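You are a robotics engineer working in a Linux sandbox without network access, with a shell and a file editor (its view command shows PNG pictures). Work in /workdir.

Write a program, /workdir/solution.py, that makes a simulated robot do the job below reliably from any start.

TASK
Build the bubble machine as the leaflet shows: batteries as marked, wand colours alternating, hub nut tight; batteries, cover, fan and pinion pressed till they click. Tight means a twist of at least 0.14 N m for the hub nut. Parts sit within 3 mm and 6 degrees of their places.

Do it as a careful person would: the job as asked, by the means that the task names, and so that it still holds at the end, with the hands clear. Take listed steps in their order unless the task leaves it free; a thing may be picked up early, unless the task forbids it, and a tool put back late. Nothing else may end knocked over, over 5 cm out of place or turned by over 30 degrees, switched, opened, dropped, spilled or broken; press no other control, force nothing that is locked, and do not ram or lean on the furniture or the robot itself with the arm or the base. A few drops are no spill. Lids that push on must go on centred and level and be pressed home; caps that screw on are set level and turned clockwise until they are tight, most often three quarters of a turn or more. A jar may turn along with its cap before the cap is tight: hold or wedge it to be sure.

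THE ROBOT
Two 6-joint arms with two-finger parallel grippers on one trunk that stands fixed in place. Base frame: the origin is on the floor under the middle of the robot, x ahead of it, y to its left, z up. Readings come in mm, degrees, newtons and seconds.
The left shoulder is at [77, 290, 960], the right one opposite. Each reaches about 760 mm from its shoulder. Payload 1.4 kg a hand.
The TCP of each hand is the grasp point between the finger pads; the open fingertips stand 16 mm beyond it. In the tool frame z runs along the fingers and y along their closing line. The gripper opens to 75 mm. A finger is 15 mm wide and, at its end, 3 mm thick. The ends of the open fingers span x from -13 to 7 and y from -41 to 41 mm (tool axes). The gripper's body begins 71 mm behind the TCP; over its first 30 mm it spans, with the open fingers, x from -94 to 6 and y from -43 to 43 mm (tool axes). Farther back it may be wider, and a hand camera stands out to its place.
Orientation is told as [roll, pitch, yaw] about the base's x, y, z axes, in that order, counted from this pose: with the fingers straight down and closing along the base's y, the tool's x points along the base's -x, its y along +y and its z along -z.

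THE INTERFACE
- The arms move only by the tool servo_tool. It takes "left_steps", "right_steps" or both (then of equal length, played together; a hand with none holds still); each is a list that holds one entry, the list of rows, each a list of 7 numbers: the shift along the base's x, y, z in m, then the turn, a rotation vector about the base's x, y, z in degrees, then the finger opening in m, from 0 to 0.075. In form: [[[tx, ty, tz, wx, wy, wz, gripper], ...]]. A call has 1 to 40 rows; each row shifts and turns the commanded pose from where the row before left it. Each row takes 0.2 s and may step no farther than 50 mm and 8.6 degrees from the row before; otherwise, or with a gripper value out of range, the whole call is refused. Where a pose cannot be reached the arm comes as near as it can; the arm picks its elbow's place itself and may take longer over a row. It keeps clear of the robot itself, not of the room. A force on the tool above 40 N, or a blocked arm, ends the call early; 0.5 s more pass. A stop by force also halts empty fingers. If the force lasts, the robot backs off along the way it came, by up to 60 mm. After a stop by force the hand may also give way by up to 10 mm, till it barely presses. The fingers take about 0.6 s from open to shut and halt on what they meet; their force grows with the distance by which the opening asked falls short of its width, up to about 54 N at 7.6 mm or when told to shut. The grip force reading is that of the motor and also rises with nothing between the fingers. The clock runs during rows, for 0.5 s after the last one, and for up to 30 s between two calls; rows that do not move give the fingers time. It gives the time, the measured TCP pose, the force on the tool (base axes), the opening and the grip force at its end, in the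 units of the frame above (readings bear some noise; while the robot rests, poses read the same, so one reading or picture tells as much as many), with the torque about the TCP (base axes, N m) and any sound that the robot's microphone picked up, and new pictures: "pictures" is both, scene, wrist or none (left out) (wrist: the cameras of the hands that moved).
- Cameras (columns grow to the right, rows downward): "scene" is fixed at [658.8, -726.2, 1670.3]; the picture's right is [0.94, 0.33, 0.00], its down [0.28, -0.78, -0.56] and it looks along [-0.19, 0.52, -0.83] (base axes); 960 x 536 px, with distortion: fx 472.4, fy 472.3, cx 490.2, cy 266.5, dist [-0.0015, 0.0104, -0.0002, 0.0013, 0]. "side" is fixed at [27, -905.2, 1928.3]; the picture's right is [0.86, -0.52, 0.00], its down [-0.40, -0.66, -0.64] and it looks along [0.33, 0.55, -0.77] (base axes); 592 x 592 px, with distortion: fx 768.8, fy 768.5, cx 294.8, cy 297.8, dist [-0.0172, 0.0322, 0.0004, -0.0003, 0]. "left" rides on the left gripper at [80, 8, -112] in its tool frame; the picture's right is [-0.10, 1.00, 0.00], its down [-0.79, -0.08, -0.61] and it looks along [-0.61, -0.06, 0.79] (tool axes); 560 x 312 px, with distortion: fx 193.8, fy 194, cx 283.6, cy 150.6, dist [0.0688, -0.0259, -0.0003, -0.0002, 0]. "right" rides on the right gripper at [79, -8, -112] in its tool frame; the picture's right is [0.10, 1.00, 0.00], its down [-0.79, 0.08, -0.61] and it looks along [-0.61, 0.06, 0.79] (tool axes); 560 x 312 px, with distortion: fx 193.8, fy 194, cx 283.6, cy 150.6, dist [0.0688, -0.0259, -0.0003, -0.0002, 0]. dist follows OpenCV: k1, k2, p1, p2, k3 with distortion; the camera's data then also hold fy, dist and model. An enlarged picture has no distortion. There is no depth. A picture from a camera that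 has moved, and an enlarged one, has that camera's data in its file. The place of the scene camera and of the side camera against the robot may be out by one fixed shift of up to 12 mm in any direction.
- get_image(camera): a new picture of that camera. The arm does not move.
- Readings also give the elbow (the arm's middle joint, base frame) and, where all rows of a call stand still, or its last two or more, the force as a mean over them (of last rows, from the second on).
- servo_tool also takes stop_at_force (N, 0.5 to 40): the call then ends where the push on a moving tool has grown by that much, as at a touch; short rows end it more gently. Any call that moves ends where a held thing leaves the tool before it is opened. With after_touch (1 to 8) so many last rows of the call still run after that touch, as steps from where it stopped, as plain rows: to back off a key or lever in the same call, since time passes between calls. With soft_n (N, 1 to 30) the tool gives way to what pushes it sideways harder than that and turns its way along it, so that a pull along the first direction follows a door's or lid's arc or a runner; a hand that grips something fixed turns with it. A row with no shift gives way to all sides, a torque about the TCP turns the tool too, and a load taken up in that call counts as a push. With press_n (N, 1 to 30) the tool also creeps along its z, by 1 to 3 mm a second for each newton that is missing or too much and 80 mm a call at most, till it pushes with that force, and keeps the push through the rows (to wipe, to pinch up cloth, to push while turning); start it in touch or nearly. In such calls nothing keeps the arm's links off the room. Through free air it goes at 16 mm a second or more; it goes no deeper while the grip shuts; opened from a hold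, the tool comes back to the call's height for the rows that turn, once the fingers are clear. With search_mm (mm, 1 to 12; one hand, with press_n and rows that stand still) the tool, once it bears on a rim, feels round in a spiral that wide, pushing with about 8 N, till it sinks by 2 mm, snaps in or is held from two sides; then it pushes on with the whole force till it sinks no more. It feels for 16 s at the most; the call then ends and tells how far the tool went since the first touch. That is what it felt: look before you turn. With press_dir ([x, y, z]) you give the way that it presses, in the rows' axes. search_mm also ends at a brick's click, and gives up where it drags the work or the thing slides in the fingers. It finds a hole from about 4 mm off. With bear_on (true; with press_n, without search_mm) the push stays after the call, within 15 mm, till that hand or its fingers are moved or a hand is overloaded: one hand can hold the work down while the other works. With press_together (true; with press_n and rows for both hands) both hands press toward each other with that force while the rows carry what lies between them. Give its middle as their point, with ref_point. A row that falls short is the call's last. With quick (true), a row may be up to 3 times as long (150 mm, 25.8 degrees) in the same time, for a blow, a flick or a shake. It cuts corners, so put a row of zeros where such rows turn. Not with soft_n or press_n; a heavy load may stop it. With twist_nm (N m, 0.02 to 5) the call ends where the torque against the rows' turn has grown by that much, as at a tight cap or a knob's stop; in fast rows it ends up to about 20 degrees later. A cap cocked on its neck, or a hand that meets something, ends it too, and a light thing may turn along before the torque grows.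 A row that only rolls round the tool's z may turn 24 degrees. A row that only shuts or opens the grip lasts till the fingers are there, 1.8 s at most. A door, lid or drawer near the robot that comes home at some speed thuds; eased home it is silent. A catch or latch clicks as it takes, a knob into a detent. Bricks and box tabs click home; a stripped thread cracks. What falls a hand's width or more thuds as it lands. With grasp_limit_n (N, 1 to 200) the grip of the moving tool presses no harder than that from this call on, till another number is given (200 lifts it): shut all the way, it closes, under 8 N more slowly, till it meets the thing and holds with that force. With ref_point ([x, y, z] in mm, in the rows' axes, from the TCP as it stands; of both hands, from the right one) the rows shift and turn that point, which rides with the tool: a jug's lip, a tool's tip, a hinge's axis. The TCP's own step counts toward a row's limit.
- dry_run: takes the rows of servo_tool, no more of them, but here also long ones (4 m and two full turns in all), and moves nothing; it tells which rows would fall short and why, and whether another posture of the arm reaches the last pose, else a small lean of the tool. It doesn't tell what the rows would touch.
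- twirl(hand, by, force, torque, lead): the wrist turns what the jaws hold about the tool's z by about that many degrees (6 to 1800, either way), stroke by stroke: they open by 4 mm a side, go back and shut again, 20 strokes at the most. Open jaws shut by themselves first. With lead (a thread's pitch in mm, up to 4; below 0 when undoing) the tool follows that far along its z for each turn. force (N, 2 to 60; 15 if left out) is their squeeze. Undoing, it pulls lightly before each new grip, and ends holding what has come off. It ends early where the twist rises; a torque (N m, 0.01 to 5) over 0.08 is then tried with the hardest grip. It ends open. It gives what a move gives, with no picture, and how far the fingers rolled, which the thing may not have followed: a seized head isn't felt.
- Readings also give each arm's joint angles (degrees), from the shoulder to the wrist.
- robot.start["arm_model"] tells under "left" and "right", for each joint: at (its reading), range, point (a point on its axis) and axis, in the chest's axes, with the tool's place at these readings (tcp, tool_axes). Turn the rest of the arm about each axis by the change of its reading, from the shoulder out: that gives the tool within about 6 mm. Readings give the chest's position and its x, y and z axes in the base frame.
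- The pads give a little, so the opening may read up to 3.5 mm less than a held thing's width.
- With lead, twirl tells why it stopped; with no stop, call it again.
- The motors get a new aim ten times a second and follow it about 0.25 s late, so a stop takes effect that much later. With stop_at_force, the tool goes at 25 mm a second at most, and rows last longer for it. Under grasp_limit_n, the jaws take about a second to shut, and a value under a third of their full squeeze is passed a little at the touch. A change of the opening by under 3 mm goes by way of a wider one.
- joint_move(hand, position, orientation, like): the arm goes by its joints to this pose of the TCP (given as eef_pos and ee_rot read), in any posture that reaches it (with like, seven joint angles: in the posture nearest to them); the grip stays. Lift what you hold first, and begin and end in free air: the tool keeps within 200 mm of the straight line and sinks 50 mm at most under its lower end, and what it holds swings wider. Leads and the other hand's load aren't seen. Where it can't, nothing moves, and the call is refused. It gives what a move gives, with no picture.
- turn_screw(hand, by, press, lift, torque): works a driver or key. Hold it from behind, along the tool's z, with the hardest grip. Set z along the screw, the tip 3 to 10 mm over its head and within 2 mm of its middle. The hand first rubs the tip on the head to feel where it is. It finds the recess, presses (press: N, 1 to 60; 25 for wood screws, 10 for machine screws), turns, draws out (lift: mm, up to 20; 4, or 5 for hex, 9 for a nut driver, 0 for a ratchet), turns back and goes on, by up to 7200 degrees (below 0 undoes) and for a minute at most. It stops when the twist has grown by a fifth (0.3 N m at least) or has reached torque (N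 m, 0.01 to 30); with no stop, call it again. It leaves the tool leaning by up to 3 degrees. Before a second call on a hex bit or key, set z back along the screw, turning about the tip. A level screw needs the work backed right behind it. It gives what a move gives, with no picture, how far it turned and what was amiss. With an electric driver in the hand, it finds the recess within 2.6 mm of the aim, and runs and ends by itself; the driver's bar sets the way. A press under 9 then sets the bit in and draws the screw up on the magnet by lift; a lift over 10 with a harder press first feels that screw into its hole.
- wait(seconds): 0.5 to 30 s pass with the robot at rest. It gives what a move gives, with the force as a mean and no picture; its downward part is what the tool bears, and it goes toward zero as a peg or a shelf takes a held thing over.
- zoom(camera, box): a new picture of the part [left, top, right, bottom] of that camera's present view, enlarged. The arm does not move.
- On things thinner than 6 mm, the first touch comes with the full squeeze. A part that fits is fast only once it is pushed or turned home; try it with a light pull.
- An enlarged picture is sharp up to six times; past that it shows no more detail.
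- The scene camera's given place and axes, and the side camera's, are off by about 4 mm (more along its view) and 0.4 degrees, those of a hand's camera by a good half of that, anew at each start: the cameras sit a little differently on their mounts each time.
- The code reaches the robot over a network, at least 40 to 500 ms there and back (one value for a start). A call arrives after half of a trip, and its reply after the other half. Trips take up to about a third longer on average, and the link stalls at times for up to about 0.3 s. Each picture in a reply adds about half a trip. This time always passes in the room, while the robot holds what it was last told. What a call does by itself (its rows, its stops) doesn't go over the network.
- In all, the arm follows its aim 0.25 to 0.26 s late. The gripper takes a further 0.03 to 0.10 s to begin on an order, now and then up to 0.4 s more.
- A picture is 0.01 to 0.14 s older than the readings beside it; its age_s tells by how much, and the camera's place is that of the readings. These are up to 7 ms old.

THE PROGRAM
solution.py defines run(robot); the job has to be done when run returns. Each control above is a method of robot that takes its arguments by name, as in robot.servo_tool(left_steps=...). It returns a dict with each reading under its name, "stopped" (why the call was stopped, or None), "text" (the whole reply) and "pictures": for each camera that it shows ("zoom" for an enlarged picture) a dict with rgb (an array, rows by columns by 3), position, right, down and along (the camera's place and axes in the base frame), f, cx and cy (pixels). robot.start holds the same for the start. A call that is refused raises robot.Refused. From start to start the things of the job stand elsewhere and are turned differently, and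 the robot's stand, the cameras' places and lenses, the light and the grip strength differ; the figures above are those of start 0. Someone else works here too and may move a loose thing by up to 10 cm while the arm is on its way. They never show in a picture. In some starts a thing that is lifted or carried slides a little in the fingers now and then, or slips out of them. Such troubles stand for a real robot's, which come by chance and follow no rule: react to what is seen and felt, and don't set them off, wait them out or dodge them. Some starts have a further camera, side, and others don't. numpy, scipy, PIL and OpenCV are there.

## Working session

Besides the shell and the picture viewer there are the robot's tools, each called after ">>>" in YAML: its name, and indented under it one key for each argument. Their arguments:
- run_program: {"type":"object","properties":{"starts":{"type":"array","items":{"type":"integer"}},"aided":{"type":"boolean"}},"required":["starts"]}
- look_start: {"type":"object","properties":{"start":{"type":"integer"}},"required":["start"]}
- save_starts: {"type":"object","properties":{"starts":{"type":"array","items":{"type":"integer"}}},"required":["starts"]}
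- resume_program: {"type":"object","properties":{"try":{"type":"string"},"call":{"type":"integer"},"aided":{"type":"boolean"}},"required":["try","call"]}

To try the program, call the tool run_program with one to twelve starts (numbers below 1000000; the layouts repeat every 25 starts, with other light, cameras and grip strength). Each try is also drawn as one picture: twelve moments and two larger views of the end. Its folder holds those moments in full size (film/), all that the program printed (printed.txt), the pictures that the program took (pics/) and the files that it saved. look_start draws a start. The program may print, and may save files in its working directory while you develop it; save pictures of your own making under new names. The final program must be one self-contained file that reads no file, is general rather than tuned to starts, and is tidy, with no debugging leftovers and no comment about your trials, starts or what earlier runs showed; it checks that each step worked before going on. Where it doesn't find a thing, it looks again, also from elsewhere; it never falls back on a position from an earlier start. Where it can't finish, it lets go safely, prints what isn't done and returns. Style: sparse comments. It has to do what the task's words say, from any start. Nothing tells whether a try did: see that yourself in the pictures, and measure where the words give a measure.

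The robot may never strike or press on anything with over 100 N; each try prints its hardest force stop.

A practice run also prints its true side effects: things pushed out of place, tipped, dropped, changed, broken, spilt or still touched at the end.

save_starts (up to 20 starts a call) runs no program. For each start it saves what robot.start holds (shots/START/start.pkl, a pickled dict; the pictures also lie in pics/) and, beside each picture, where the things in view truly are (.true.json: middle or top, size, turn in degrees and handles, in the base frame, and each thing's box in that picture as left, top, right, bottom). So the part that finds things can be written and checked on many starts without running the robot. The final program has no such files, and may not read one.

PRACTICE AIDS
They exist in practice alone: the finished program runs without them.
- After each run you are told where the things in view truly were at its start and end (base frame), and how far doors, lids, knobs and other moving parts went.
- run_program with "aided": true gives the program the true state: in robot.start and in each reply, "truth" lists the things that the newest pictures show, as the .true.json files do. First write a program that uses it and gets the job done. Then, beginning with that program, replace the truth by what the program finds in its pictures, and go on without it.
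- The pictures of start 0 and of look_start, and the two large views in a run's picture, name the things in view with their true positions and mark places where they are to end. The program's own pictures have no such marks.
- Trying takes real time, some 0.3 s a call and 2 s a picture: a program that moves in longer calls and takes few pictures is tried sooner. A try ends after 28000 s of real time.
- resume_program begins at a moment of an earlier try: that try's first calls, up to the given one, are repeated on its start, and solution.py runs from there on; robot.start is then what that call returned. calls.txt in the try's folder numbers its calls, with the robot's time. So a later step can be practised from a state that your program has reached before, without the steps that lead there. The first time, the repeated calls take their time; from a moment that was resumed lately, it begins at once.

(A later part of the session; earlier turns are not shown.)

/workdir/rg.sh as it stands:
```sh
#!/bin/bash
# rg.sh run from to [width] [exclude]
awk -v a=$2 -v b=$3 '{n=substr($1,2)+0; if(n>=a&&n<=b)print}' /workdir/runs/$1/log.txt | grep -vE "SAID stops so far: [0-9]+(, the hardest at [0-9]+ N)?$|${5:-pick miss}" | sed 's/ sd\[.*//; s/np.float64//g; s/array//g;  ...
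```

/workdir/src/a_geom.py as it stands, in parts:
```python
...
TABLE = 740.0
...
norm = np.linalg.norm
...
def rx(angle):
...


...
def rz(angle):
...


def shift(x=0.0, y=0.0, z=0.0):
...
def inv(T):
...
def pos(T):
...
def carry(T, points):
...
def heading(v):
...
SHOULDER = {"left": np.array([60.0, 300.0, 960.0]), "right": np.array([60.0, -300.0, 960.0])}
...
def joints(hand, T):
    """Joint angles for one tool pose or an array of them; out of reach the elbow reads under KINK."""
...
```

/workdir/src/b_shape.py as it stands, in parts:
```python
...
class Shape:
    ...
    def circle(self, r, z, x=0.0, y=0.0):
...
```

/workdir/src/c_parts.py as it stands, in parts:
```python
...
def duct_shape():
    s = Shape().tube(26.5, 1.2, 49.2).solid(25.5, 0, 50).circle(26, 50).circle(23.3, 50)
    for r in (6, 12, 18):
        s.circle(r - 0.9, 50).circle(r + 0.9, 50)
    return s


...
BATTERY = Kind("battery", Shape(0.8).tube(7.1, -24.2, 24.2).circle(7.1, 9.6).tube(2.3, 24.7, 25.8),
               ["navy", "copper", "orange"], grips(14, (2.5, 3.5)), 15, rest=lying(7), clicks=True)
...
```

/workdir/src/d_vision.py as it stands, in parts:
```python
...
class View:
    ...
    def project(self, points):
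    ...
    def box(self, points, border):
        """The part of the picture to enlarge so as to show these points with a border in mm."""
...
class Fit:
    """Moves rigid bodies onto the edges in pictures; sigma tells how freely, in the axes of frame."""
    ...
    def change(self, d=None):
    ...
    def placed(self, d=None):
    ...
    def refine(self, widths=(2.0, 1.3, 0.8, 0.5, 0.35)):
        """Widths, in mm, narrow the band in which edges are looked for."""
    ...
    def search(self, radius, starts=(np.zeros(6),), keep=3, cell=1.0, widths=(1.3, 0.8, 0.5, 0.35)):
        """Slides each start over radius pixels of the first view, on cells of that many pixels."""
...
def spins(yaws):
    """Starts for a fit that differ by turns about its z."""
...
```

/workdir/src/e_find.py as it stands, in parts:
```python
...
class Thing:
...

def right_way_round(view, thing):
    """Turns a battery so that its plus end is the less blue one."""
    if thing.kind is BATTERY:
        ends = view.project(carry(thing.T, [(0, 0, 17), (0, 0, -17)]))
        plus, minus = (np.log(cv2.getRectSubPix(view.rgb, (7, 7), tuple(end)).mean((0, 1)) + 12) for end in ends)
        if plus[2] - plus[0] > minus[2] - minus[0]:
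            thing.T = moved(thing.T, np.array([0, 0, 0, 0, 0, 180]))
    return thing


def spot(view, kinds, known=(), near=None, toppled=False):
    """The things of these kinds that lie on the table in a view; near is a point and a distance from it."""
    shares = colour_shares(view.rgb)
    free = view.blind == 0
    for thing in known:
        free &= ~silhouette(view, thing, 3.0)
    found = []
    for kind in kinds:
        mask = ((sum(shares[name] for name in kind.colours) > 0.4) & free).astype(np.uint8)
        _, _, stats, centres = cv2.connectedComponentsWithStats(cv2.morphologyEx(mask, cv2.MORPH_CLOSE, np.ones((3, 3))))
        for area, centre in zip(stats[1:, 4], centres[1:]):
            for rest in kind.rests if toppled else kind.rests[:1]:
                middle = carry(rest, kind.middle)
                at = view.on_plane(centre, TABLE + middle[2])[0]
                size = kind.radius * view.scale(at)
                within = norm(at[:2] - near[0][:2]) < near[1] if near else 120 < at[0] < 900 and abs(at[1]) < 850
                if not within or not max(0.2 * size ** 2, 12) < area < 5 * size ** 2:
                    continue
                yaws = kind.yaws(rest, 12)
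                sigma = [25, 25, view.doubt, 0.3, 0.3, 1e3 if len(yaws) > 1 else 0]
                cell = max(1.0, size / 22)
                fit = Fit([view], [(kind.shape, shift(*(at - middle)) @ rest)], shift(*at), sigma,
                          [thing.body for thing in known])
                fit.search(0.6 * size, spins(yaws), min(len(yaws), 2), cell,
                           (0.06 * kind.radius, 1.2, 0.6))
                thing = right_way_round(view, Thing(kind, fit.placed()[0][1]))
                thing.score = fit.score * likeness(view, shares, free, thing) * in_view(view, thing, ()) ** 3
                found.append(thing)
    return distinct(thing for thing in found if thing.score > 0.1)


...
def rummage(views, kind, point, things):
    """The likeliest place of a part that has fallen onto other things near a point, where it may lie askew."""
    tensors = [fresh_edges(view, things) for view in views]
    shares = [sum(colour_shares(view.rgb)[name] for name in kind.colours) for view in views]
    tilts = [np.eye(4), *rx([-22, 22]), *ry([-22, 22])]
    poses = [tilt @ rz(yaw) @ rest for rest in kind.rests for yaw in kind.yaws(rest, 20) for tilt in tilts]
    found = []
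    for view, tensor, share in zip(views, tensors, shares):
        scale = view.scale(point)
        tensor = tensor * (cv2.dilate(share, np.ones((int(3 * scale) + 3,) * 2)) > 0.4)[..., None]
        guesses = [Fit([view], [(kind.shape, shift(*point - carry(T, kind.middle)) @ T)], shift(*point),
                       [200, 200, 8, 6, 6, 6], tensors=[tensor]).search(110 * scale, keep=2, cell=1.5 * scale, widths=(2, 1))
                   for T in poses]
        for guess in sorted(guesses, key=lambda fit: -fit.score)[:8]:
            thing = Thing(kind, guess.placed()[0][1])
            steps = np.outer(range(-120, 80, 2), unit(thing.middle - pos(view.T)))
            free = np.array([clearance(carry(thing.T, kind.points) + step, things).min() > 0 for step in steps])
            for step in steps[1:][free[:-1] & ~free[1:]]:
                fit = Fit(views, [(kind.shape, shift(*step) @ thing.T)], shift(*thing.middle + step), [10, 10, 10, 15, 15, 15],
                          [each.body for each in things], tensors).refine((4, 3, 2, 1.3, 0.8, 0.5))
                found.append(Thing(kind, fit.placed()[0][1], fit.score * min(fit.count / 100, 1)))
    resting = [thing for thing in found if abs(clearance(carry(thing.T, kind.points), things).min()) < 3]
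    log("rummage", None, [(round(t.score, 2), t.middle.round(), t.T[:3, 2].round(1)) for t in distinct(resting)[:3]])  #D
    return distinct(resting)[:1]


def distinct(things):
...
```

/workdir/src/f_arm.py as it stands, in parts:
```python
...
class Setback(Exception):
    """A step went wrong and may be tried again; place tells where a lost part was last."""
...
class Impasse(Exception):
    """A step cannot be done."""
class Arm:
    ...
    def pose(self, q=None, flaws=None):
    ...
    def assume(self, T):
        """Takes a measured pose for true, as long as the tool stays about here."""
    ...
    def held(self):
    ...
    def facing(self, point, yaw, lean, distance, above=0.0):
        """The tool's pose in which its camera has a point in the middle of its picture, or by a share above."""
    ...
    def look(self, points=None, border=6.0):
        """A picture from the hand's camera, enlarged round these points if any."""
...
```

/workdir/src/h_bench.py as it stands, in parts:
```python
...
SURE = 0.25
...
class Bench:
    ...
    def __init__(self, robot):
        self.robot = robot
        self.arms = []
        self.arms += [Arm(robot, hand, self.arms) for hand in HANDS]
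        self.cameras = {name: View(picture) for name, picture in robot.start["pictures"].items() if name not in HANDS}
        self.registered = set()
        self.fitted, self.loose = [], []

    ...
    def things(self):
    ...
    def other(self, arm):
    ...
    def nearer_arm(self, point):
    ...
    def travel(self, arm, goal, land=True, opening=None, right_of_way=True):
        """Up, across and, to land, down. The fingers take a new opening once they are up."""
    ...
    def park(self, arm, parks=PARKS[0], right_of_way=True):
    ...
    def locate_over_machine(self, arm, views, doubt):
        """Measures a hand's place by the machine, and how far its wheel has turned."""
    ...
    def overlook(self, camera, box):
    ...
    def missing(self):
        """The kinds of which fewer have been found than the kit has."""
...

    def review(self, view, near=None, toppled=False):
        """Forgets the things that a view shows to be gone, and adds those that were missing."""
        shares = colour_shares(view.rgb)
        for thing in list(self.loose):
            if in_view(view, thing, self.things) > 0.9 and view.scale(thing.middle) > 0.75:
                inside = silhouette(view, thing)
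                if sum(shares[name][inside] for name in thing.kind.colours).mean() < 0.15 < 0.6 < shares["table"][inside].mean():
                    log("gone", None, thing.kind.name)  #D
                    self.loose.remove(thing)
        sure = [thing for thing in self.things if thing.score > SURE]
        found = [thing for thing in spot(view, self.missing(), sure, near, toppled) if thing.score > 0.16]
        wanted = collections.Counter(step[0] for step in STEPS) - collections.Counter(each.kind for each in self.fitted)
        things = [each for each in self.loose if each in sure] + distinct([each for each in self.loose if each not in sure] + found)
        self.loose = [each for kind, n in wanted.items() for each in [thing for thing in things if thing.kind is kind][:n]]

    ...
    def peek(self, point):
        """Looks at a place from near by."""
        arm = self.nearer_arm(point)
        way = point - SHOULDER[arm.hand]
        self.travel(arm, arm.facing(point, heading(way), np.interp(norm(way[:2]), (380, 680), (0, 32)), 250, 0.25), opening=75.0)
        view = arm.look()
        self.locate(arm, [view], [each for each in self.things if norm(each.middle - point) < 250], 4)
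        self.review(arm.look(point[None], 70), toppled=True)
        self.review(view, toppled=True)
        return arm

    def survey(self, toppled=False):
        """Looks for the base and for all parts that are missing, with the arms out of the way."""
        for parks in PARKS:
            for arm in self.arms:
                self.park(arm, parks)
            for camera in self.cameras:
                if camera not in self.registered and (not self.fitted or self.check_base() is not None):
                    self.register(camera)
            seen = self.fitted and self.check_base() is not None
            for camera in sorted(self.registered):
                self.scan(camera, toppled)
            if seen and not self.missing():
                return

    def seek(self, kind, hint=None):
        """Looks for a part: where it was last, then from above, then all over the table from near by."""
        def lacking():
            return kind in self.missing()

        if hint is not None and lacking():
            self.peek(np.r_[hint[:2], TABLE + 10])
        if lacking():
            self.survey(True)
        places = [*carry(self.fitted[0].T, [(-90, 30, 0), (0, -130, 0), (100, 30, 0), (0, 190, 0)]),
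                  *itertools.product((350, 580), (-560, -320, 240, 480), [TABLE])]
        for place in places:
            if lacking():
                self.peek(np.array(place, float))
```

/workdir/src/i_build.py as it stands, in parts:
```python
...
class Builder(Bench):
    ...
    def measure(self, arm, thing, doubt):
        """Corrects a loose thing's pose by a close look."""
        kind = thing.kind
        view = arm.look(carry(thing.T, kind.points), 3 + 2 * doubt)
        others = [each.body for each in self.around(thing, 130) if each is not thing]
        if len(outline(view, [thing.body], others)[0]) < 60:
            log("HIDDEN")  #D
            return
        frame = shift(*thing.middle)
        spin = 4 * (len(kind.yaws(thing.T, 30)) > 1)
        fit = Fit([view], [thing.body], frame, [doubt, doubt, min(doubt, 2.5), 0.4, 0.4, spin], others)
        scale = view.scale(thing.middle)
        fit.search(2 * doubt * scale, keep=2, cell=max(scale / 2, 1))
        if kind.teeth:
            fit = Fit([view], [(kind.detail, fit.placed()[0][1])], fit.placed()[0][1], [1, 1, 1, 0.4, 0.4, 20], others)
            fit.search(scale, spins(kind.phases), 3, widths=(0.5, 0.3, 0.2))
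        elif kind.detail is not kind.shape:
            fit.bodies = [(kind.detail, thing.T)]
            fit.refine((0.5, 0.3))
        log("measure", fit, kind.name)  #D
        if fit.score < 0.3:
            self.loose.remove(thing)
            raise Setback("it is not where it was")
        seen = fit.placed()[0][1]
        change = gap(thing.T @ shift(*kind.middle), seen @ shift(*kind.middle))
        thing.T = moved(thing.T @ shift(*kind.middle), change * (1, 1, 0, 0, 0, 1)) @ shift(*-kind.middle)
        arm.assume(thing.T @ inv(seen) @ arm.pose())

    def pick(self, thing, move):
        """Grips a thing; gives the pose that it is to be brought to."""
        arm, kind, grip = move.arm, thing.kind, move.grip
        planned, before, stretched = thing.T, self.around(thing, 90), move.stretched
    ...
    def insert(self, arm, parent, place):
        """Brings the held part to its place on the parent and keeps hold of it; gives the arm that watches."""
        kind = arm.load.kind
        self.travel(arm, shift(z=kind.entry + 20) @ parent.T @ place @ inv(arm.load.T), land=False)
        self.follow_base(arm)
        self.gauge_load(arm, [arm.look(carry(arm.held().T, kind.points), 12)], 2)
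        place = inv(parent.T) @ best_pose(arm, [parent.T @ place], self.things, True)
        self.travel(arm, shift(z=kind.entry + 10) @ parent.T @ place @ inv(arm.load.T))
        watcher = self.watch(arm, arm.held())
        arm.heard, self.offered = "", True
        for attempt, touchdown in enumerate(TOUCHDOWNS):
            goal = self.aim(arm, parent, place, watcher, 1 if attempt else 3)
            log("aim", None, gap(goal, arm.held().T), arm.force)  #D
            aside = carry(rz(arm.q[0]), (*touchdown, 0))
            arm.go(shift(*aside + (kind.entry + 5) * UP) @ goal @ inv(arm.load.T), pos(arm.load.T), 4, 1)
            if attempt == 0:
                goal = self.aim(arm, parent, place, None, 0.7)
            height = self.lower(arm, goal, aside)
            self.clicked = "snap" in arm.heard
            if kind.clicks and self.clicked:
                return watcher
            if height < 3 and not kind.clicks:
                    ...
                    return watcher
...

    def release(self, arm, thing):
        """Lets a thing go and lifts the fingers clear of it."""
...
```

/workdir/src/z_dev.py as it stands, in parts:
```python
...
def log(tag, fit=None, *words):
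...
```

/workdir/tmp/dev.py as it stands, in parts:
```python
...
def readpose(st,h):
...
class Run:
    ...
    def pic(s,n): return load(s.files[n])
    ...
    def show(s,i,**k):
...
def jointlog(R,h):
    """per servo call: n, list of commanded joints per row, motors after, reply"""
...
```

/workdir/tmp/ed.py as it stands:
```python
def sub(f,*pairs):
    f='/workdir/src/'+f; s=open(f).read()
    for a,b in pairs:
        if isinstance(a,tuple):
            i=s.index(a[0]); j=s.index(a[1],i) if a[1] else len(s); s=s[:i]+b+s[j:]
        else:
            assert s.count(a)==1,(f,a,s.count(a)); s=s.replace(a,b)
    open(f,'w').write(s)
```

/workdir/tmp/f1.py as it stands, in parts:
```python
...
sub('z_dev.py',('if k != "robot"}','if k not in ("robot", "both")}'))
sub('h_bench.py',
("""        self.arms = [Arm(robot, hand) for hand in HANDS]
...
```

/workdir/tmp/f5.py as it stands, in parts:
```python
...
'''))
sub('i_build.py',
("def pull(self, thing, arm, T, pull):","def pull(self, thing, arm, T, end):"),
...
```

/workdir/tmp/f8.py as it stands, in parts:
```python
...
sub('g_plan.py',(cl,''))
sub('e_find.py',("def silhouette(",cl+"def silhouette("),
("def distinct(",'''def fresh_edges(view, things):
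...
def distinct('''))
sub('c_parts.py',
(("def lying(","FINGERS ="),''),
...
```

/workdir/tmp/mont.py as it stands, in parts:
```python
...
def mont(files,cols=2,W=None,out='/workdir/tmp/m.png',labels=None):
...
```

View /workdir/tmp/m.png

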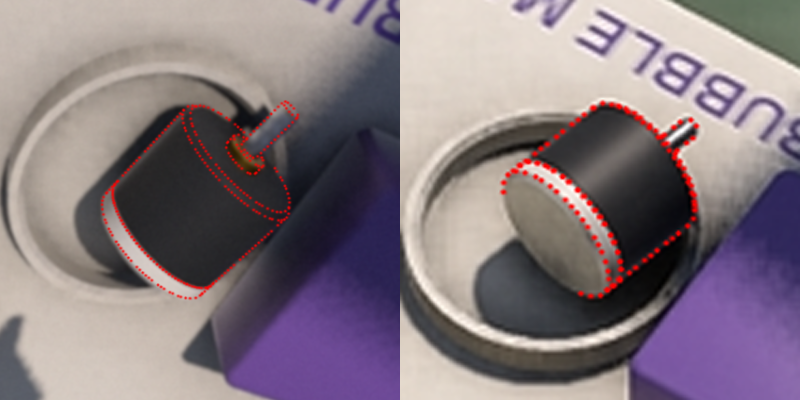

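```bash
cd /workdir/tmp && cat > f9.py <<'E'
from ed import sub
sub('c_parts.py',(".circle(26, 50).circle(23.3, 50)",".circle(26, 50).circle(23.3, 50).circle(23.8, 0)"))
sub('e_find.py',
(("def right_way_round(","def spot("),'''def turn_right_way(view, thing):
    """Takes the less blue end of a battery for its plus end; tells whether that changed its pose."""
    if thing.kind is BATTERY:
        ends = view.project(carry(thing.T, [(0, 0, 17), (0, 0, -17)]))
        plus, minus = (np.log(cv2.getRectSubPix(view.rgb, (7, 7), tuple(end)).mean((0, 1)) + 12) for end in ends)
        if plus[2] - plus[0] > minus[2] - minus[0] + 0.1:
            thing.T = thing.T @ rx(180)
            return True
    return False


'''),
("def spot(view, kinds, known=(), near=None, toppled=False):","def spot(view, kinds, known=(), toppled=False):"),
("lie on the table in a view; near is a point and a distance from it.","lie on the table in a view."),
("""                within = norm(at[:2] - near[0][:2]) < near[1] if near else 120 < at[0] < 900 and abs(at[1]) < 850
                if not within or not max(0.2 * size ** 2, 12) < area < 5 * size ** 2:""",
"""                if not (120 < at[0] < 900 and abs(at[1]) < 850 and max(0.2 * size ** 2, 12) < area < 5 * size ** 2):"""),
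("""                fit.search(0.6 * size, spins(yaws), min(len(yaws), 2), cell,
                           (0.06 * kind.radius, 1.2, 0.6))
                thing = right_way_round(view, Thing(kind, fit.placed()[0][1]))
                thing.score = fit.score * likeness""","""                fit.search(0.6 * size, spins(yaws), min(len(yaws), 2 if rest is kind.rests[0] else 6), cell,
                           (0.06 * kind.radius, 1.2, 0.6))
                thing = Thing(kind, fit.placed()[0][1], fit.score * (1 if rest is kind.rests[0] else 0.85))
                turn_right_way(view, thing)
                thing.score *= likeness"""),
("    return distinct(resting)[:1]","    return distinct(resting)"),
("The likeliest place of a part that has fallen","The likeliest places of a part that has fallen"))
sub('h_bench.py',
("        self.fitted, self.loose = [], []","        self.fitted, self.loose, self.ghosts = [], [], []"),
("def review(self, view, near=None, toppled=False):","def review(self, view, toppled=False):"),
("spot(view, self.missing(), sure, near, toppled) if thing.score > 0.16]","spot(view, self.missing(), sure, toppled) if thing.score > 0.16 and self.credible(thing)]"),
("    def review(",'''    def credible(self, thing):
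        """Whether a find is not one that close looks have twice shown to be false."""
        return sum(each.kind is thing.kind and norm(each.middle - thing.middle) < 8 and each.T[:3, 2] @ thing.T[:3, 2] > 0.9
                   for each in self.ghosts) < 2

    def review('''),
("""        self.review(view, toppled=True)
        return arm
""",'''        self.review(view, toppled=True)

    def hunt(self, kind, point, arm):
        """Looks for a part that has fallen onto the machine or against other things."""
        self.park(self.other(arm))
        self.travel(arm, arm.facing(point, heading(point - SHOULDER[arm.hand]), 8, 270, 0.25), opening=75.0)
        views = [arm.look(), arm.look(point[None], 90)]
        self.locate_over_machine(arm, views, 4)
        self.park(arm)
        for camera in sorted(self.registered):
            view = self.overlook(camera, self.cameras[camera].box(point[None], 120))
            fit = Fit([view], [thing.body for thing in self.fitted], shift(*point), [3, 3, 0, 0, 0, 1]).refine()
            view.T = inv(fit.change()) @ view.T
            views.append(view)
        self.loose = [each for each in self.loose if each.score > SURE]
        self.loose += [each for each in rummage(views[1:], kind, point, self.things) if each.score > 0.3 and self.credible(each)][:1]
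'''),
("""Looks for a part: where it was last, then from above, then all over the table from near by.""",
"""Looks for a part: where it was last, from above, on the machine, then all over the table from near by."""),
("""        places = [*carry(self.fitted[0].T, [(-90""","""        if hint is not None and lacking():
            self.hunt(kind, np.r_[hint[:2], TABLE + 35], self.nearer_arm(hint))
        for arm, y in zip(self.arms, (90, -30)):
            if lacking():
                self.hunt(kind, carry(self.fitted[0].T, (0, y, 15)), arm)
        places = [*carry(self.fitted[0].T, [(-90"""))
sub('i_build.py',
("""            self.loose.remove(thing)
            raise Setback("it is not where it was")
        seen =""","""            self.loose.remove(thing)
            self.ghosts.append(thing)
            raise Setback("it is not where it was")
        seen ="""),
("""        arm.assume(thing.T @ inv(seen) @ arm.pose())
""","""        arm.assume(thing.T @ inv(seen) @ arm.pose())
        view.T = arm.pose() @ arm.mount
        if turn_right_way(view, thing):
            raise Setback("it lies the other way round")
"""),
("""            aside = carry(rz(arm.q[0])""","""            if kind.clicks and attempt > 1 and arm.held().T[2, 3] < goal[2, 3] + 3:
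                self.release(arm, arm.held())
                raise Impasse("it is stuck and has not clicked")
            aside = carry(rz(arm.q[0])"""))
E
python f9.py; cd ..; ./mk.sh; ./rg.sh 023_start32 885 914 130; ./rg.sh 023_start32 296 312 130 | tail -12
```

```text
885 base #538 0.40 n1356 d[1.7 1.2 0.4 0.3 0.2 0.45]
886 locate right 4 #539 0.66 n209 d[2.0 0.8 0.1 0.1 -0.1 -0.01]
888 locate right 2 #540 0.71 n206 d[-0.1 0.1 -0.1 -0.1 0.0 -0. ]
894 STROKE 28.4 39
895 locate right 1 #541 0.73 n193 d[0.6 0.0 0.5 -0. -0.0 -0. ]
896 SAID stopped in row 6 (right hand): the torque grew by the amount asked; the commanded pose is now the measured one
897 creep 137.9 1 0.0 28.40
898 creep 137.9 2 0.0 28.40
900 creep 0.5 1 -0.0 28.40
901 creep 0.5 2 0.0 28.40
905 locate right 2 #542 0.16 n201 d[-1.2 1.6 -5.3 0.2 0.0 0.01]
905 locate right 9 #543 0.63 n90 d[-17.5 -7.3 -19.1 -1.5 4.1 0.06]
911 STROKE 0.0 39
911 SETBACK the grip missed
914 base #544 0.47 n2247 d[-0.0 -0.3 0. 0. -0. 0.05]
303 lower 0 [-0.4 0.2 4.3 0.3 -0.1 -0.1] [-1.2 1.3 0.8]
304 lower 0 [0.2 -0.0 4.4 0.1 -0.3 -0.0] [-0.4 0.7 0.3]
305 lower 0 [0.3 -0.4 1.2 0.0 -0.3 -0.1] [-1.8 0. 0.5]
306 lower 0 [0.7 -1.2 1.6 0.3 -0.0 -0.1] [-0.6 -0.5 2.2]
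307 SAID heard: snap
307 press 3 [-0.7 -0.8 -1.1 0.1 0.2 0.0] [0.0 -1.0 5.07]
311 locate left 1 #156 0.28 n556 d[-1.5 -0.0 0.7 -0.2 -0.7 0.07]
311 locate left 9 #157 0.29 n564 d[-2.0 0.3 0.3 -0.9 -1.5 1.48]
312 locate right 1 #158 0.40 n1219 d[-0.9 -0.8 -0.9 0.1 0.0 -0.14]
312 free #159 0.55 n487 d[0.1 -0.1 0.8 0.6 0.8 -11.64]
312 RESULT fan [2.2 -0.2 0.8 0.6 0.8 -0.0] #160 0.49 n490 d[2.2 -0.2 0. 0. -0. -0.02]
312 PLAN wick holder [('right', 48, (8.2), ([-22., 27., 126., 7., 1., 1.]), ([33., 58., 64., 39., -9., -22.]))]
```

```bash
cd /workdir/tmp && python - <<'E'
from dev import *
R=Run('023_start32')
mont(R.show(541,k=1)+R.show(542,k=1)+R.show(543,k=1),3,420)
for k,Q,m,r in jointlog(R,'right'):
    if 899<=k<=906: print(k,len(Q),Q[0].round(1),Q[-1].round(1),m.round(1),r['right_ft_force'],r['right_width'])
E
```

```text
Traceback (most recent call last):
  File "<stdin>", line 4, in <module>
  File "/workdir/tmp/dev.py", line 89, in jointlog
    n=int(R.dir.split('start')[1]); st=R.L.get('start') or pickle.load(open(f'/workdir/shots/{n}/start.pkl','rb'))
                                                                       ~~~~^^^^^^^^^^^^^^^^^^^^^^^^^^^^^^^^^^^^^^
FileNotFoundError: [Errno 2] No such file or directory: '/workdir/shots/32/start.pkl'
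```

View /workdir/tmp/m.png

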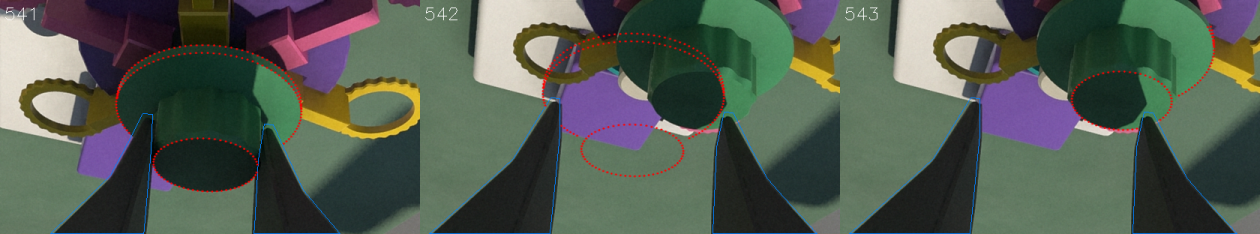

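```bash
cd /workdir/tmp && python - <<'E'
from dev import *
R=Run('023_start32')
for n,name,k,r in R.L['calls']:
    if 892<=n<=913:
        if name=='servo_tool': print(n,len(k['right_steps'][0]),round(r['t'],1),joints('right',readpose(r,'right')).round(1),r['right_eef_pos'],r['right_ft_force'],r['right_width'])
        else: print(n,name,pos(R.pic(n).T))
E
```

```text
892 2 1275.8 [21.9 62.8 36.  81.3 24.2 80.3] [511.4, -87.6, 859.0] [0.7, 0.3, -0.3] 42.0
893 2 1276.8 [21.8 63.2 35.1 81.7 24.2 80.3] [512.8, -88.3, 859.6] [0.8, 0.2, -0.2] 42.0
894 2 1278.2 [21.9 62.6 35.9 81.  24.1 80.2] [513.6, -87.2, 861.2] [1.0, 1.5, 0.6] 28.4
895 zoom [ 551.6 -200.2  931.3]
896 40 1280.1 [22.3 54.4 51.7 66.8 22.  64.4] [511.0, -87.7, 859.6] [-1.3, -0.1, -1.2] 28.4
897 4 1281.5 [22.4 54.9 51.2 67.2 21.6 63.3] [510.0, -87.9, 858.1] [-2.4, -1.7, 8.6] 28.4
898 3 1282.7 [22.1 55.1 50.8 67.3 21.6 62.7] [511.4, -90.0, 858.1] [-3.2, -0.6, 8.9] 28.4
899 37 1291.5 [ 29.2  64.2  33.   82.1 -24.4 -76.7] [511.8, -81.7, 860.3] [0.1, -1.2, 4.8] 28.4
900 3 1292.7 [ 29.2  64.3  33.   82.3 -24.4 -77.5] [511.3, -81.5, 859.8] [-1.0, -1.4, 10.1] 28.4
901 3 1293.9 [ 29.3  65.4  30.8  84.  -24.6 -78.9] [511.7, -81.3, 860.0] [-0.2, -0.8, 9.5] 28.4
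902 3 1295.1 [ 29.2  70.2  22.4  89.5 -24.8 -78.7] [510.3, -83.7, 856.0] [1.4, 1.6, 0.0] 28.4
903 2 1296.3 [ 29.1  69.8  22.   88.4 -24.8 -78.6] [515.7, -80.9, 860.4] [3.0, 0.6, 1.6] 42.3
904 25 1301.9 [21.5 67.  28.  86.7 24.5 80.4] [512.4, -90.4, 858.3] [2.4, 1.6, 0.2] 42.3
905 zoom [ 553.8 -202.8  928.6]
906 3 1303.5 [21.7 61.4 35.5 79.6 24.6 81.1] [523.0, -83.6, 872.7] [2.5, 0.7, 6.8] 42.0
907 5 1305.0 [21.7 61.  36.7 79.1 24.7 81.1] [521.7, -84.1, 871.7] [1.9, 0.3, 8.5] 42.0
908 5 1306.7 [21.5 61.  36.7 79.1 25.  81.3] [522.1, -85.0, 871.9] [4.5, 0.8, 9.8] 42.0
909 5 1308.3 [21.6 61.  36.7 79.1 25.  81.4] [521.6, -84.0, 871.6] [4.2, 1.3, 10.6] 42.0
910 5 1309.9 [21.6 61.  36.7 79.1 25.  81.3] [521.7, -84.0, 871.7] [3.7, 0.3, 8.8] 42.0
911 2 1312.1 [21.8 61.2 36.3 82.4 25.3 80.6] [508.0, -87.1, 871.4] [1.7, -0.7, 8.8] 0.0
912 3 1313.3 [21.5 63.2 30.7 85.6 25.4 81.1] [512.8, -87.1, 879.3] [0.8, -0.5, 0.0] 0.0
913 2 1314.3 [21.6 62.5 33.  84.4 25.4 81.1] [510.7, -87.2, 875.3] [0.5, 0.2, 0.0] 8.1
```

```bash
cd /workdir && ls && wc -l src/*.py && cat mk.sh && cat mkr.sh && ls runs | tail -12
```

```text
exp
ins.py
lg.sh
mk.sh
mkr.sh
pics
rg.sh
runs
shots
sm.py
solution.py
src
start0
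tmp
   172 src/a_geom.py
   106 src/b_shape.py
   172 src/c_parts.py
   229 src/d_vision.py
   177 src/e_find.py
   258 src/f_arm.py
   174 src/g_plan.py
   335 src/h_bench.py
   518 src/i_build.py
    99 src/z_dev.py
  2240 total
#!/bin/bash
# usage: mk.sh [experiment file]
cd /workdir; cat src/[a-z]_*.py $1 > solution.py; python -c "import solution" 
#!/bin/bash
# usage: mkr.sh experiment run checkpoint
cd /workdir; cat src/[a-z]_*.py $1 > solution.py
python - <<P >> solution.py
import pickle,base64,zlib
L=pickle.load(open('/workdir/runs/$2/log.pkl','rb'))
print("STATE=zlib.decompress(base64.b64decode(%r))"%base64.b64encode(zlib.compress(L['states'][$3])))
print("FIRST=$3")
P
python -c "import solution"
021_start7
021_start8
021_start9
022_start19
023_start14
023_start15
023_start29
023_start30
023_start32
023_start41
023_start44
023_start6
```

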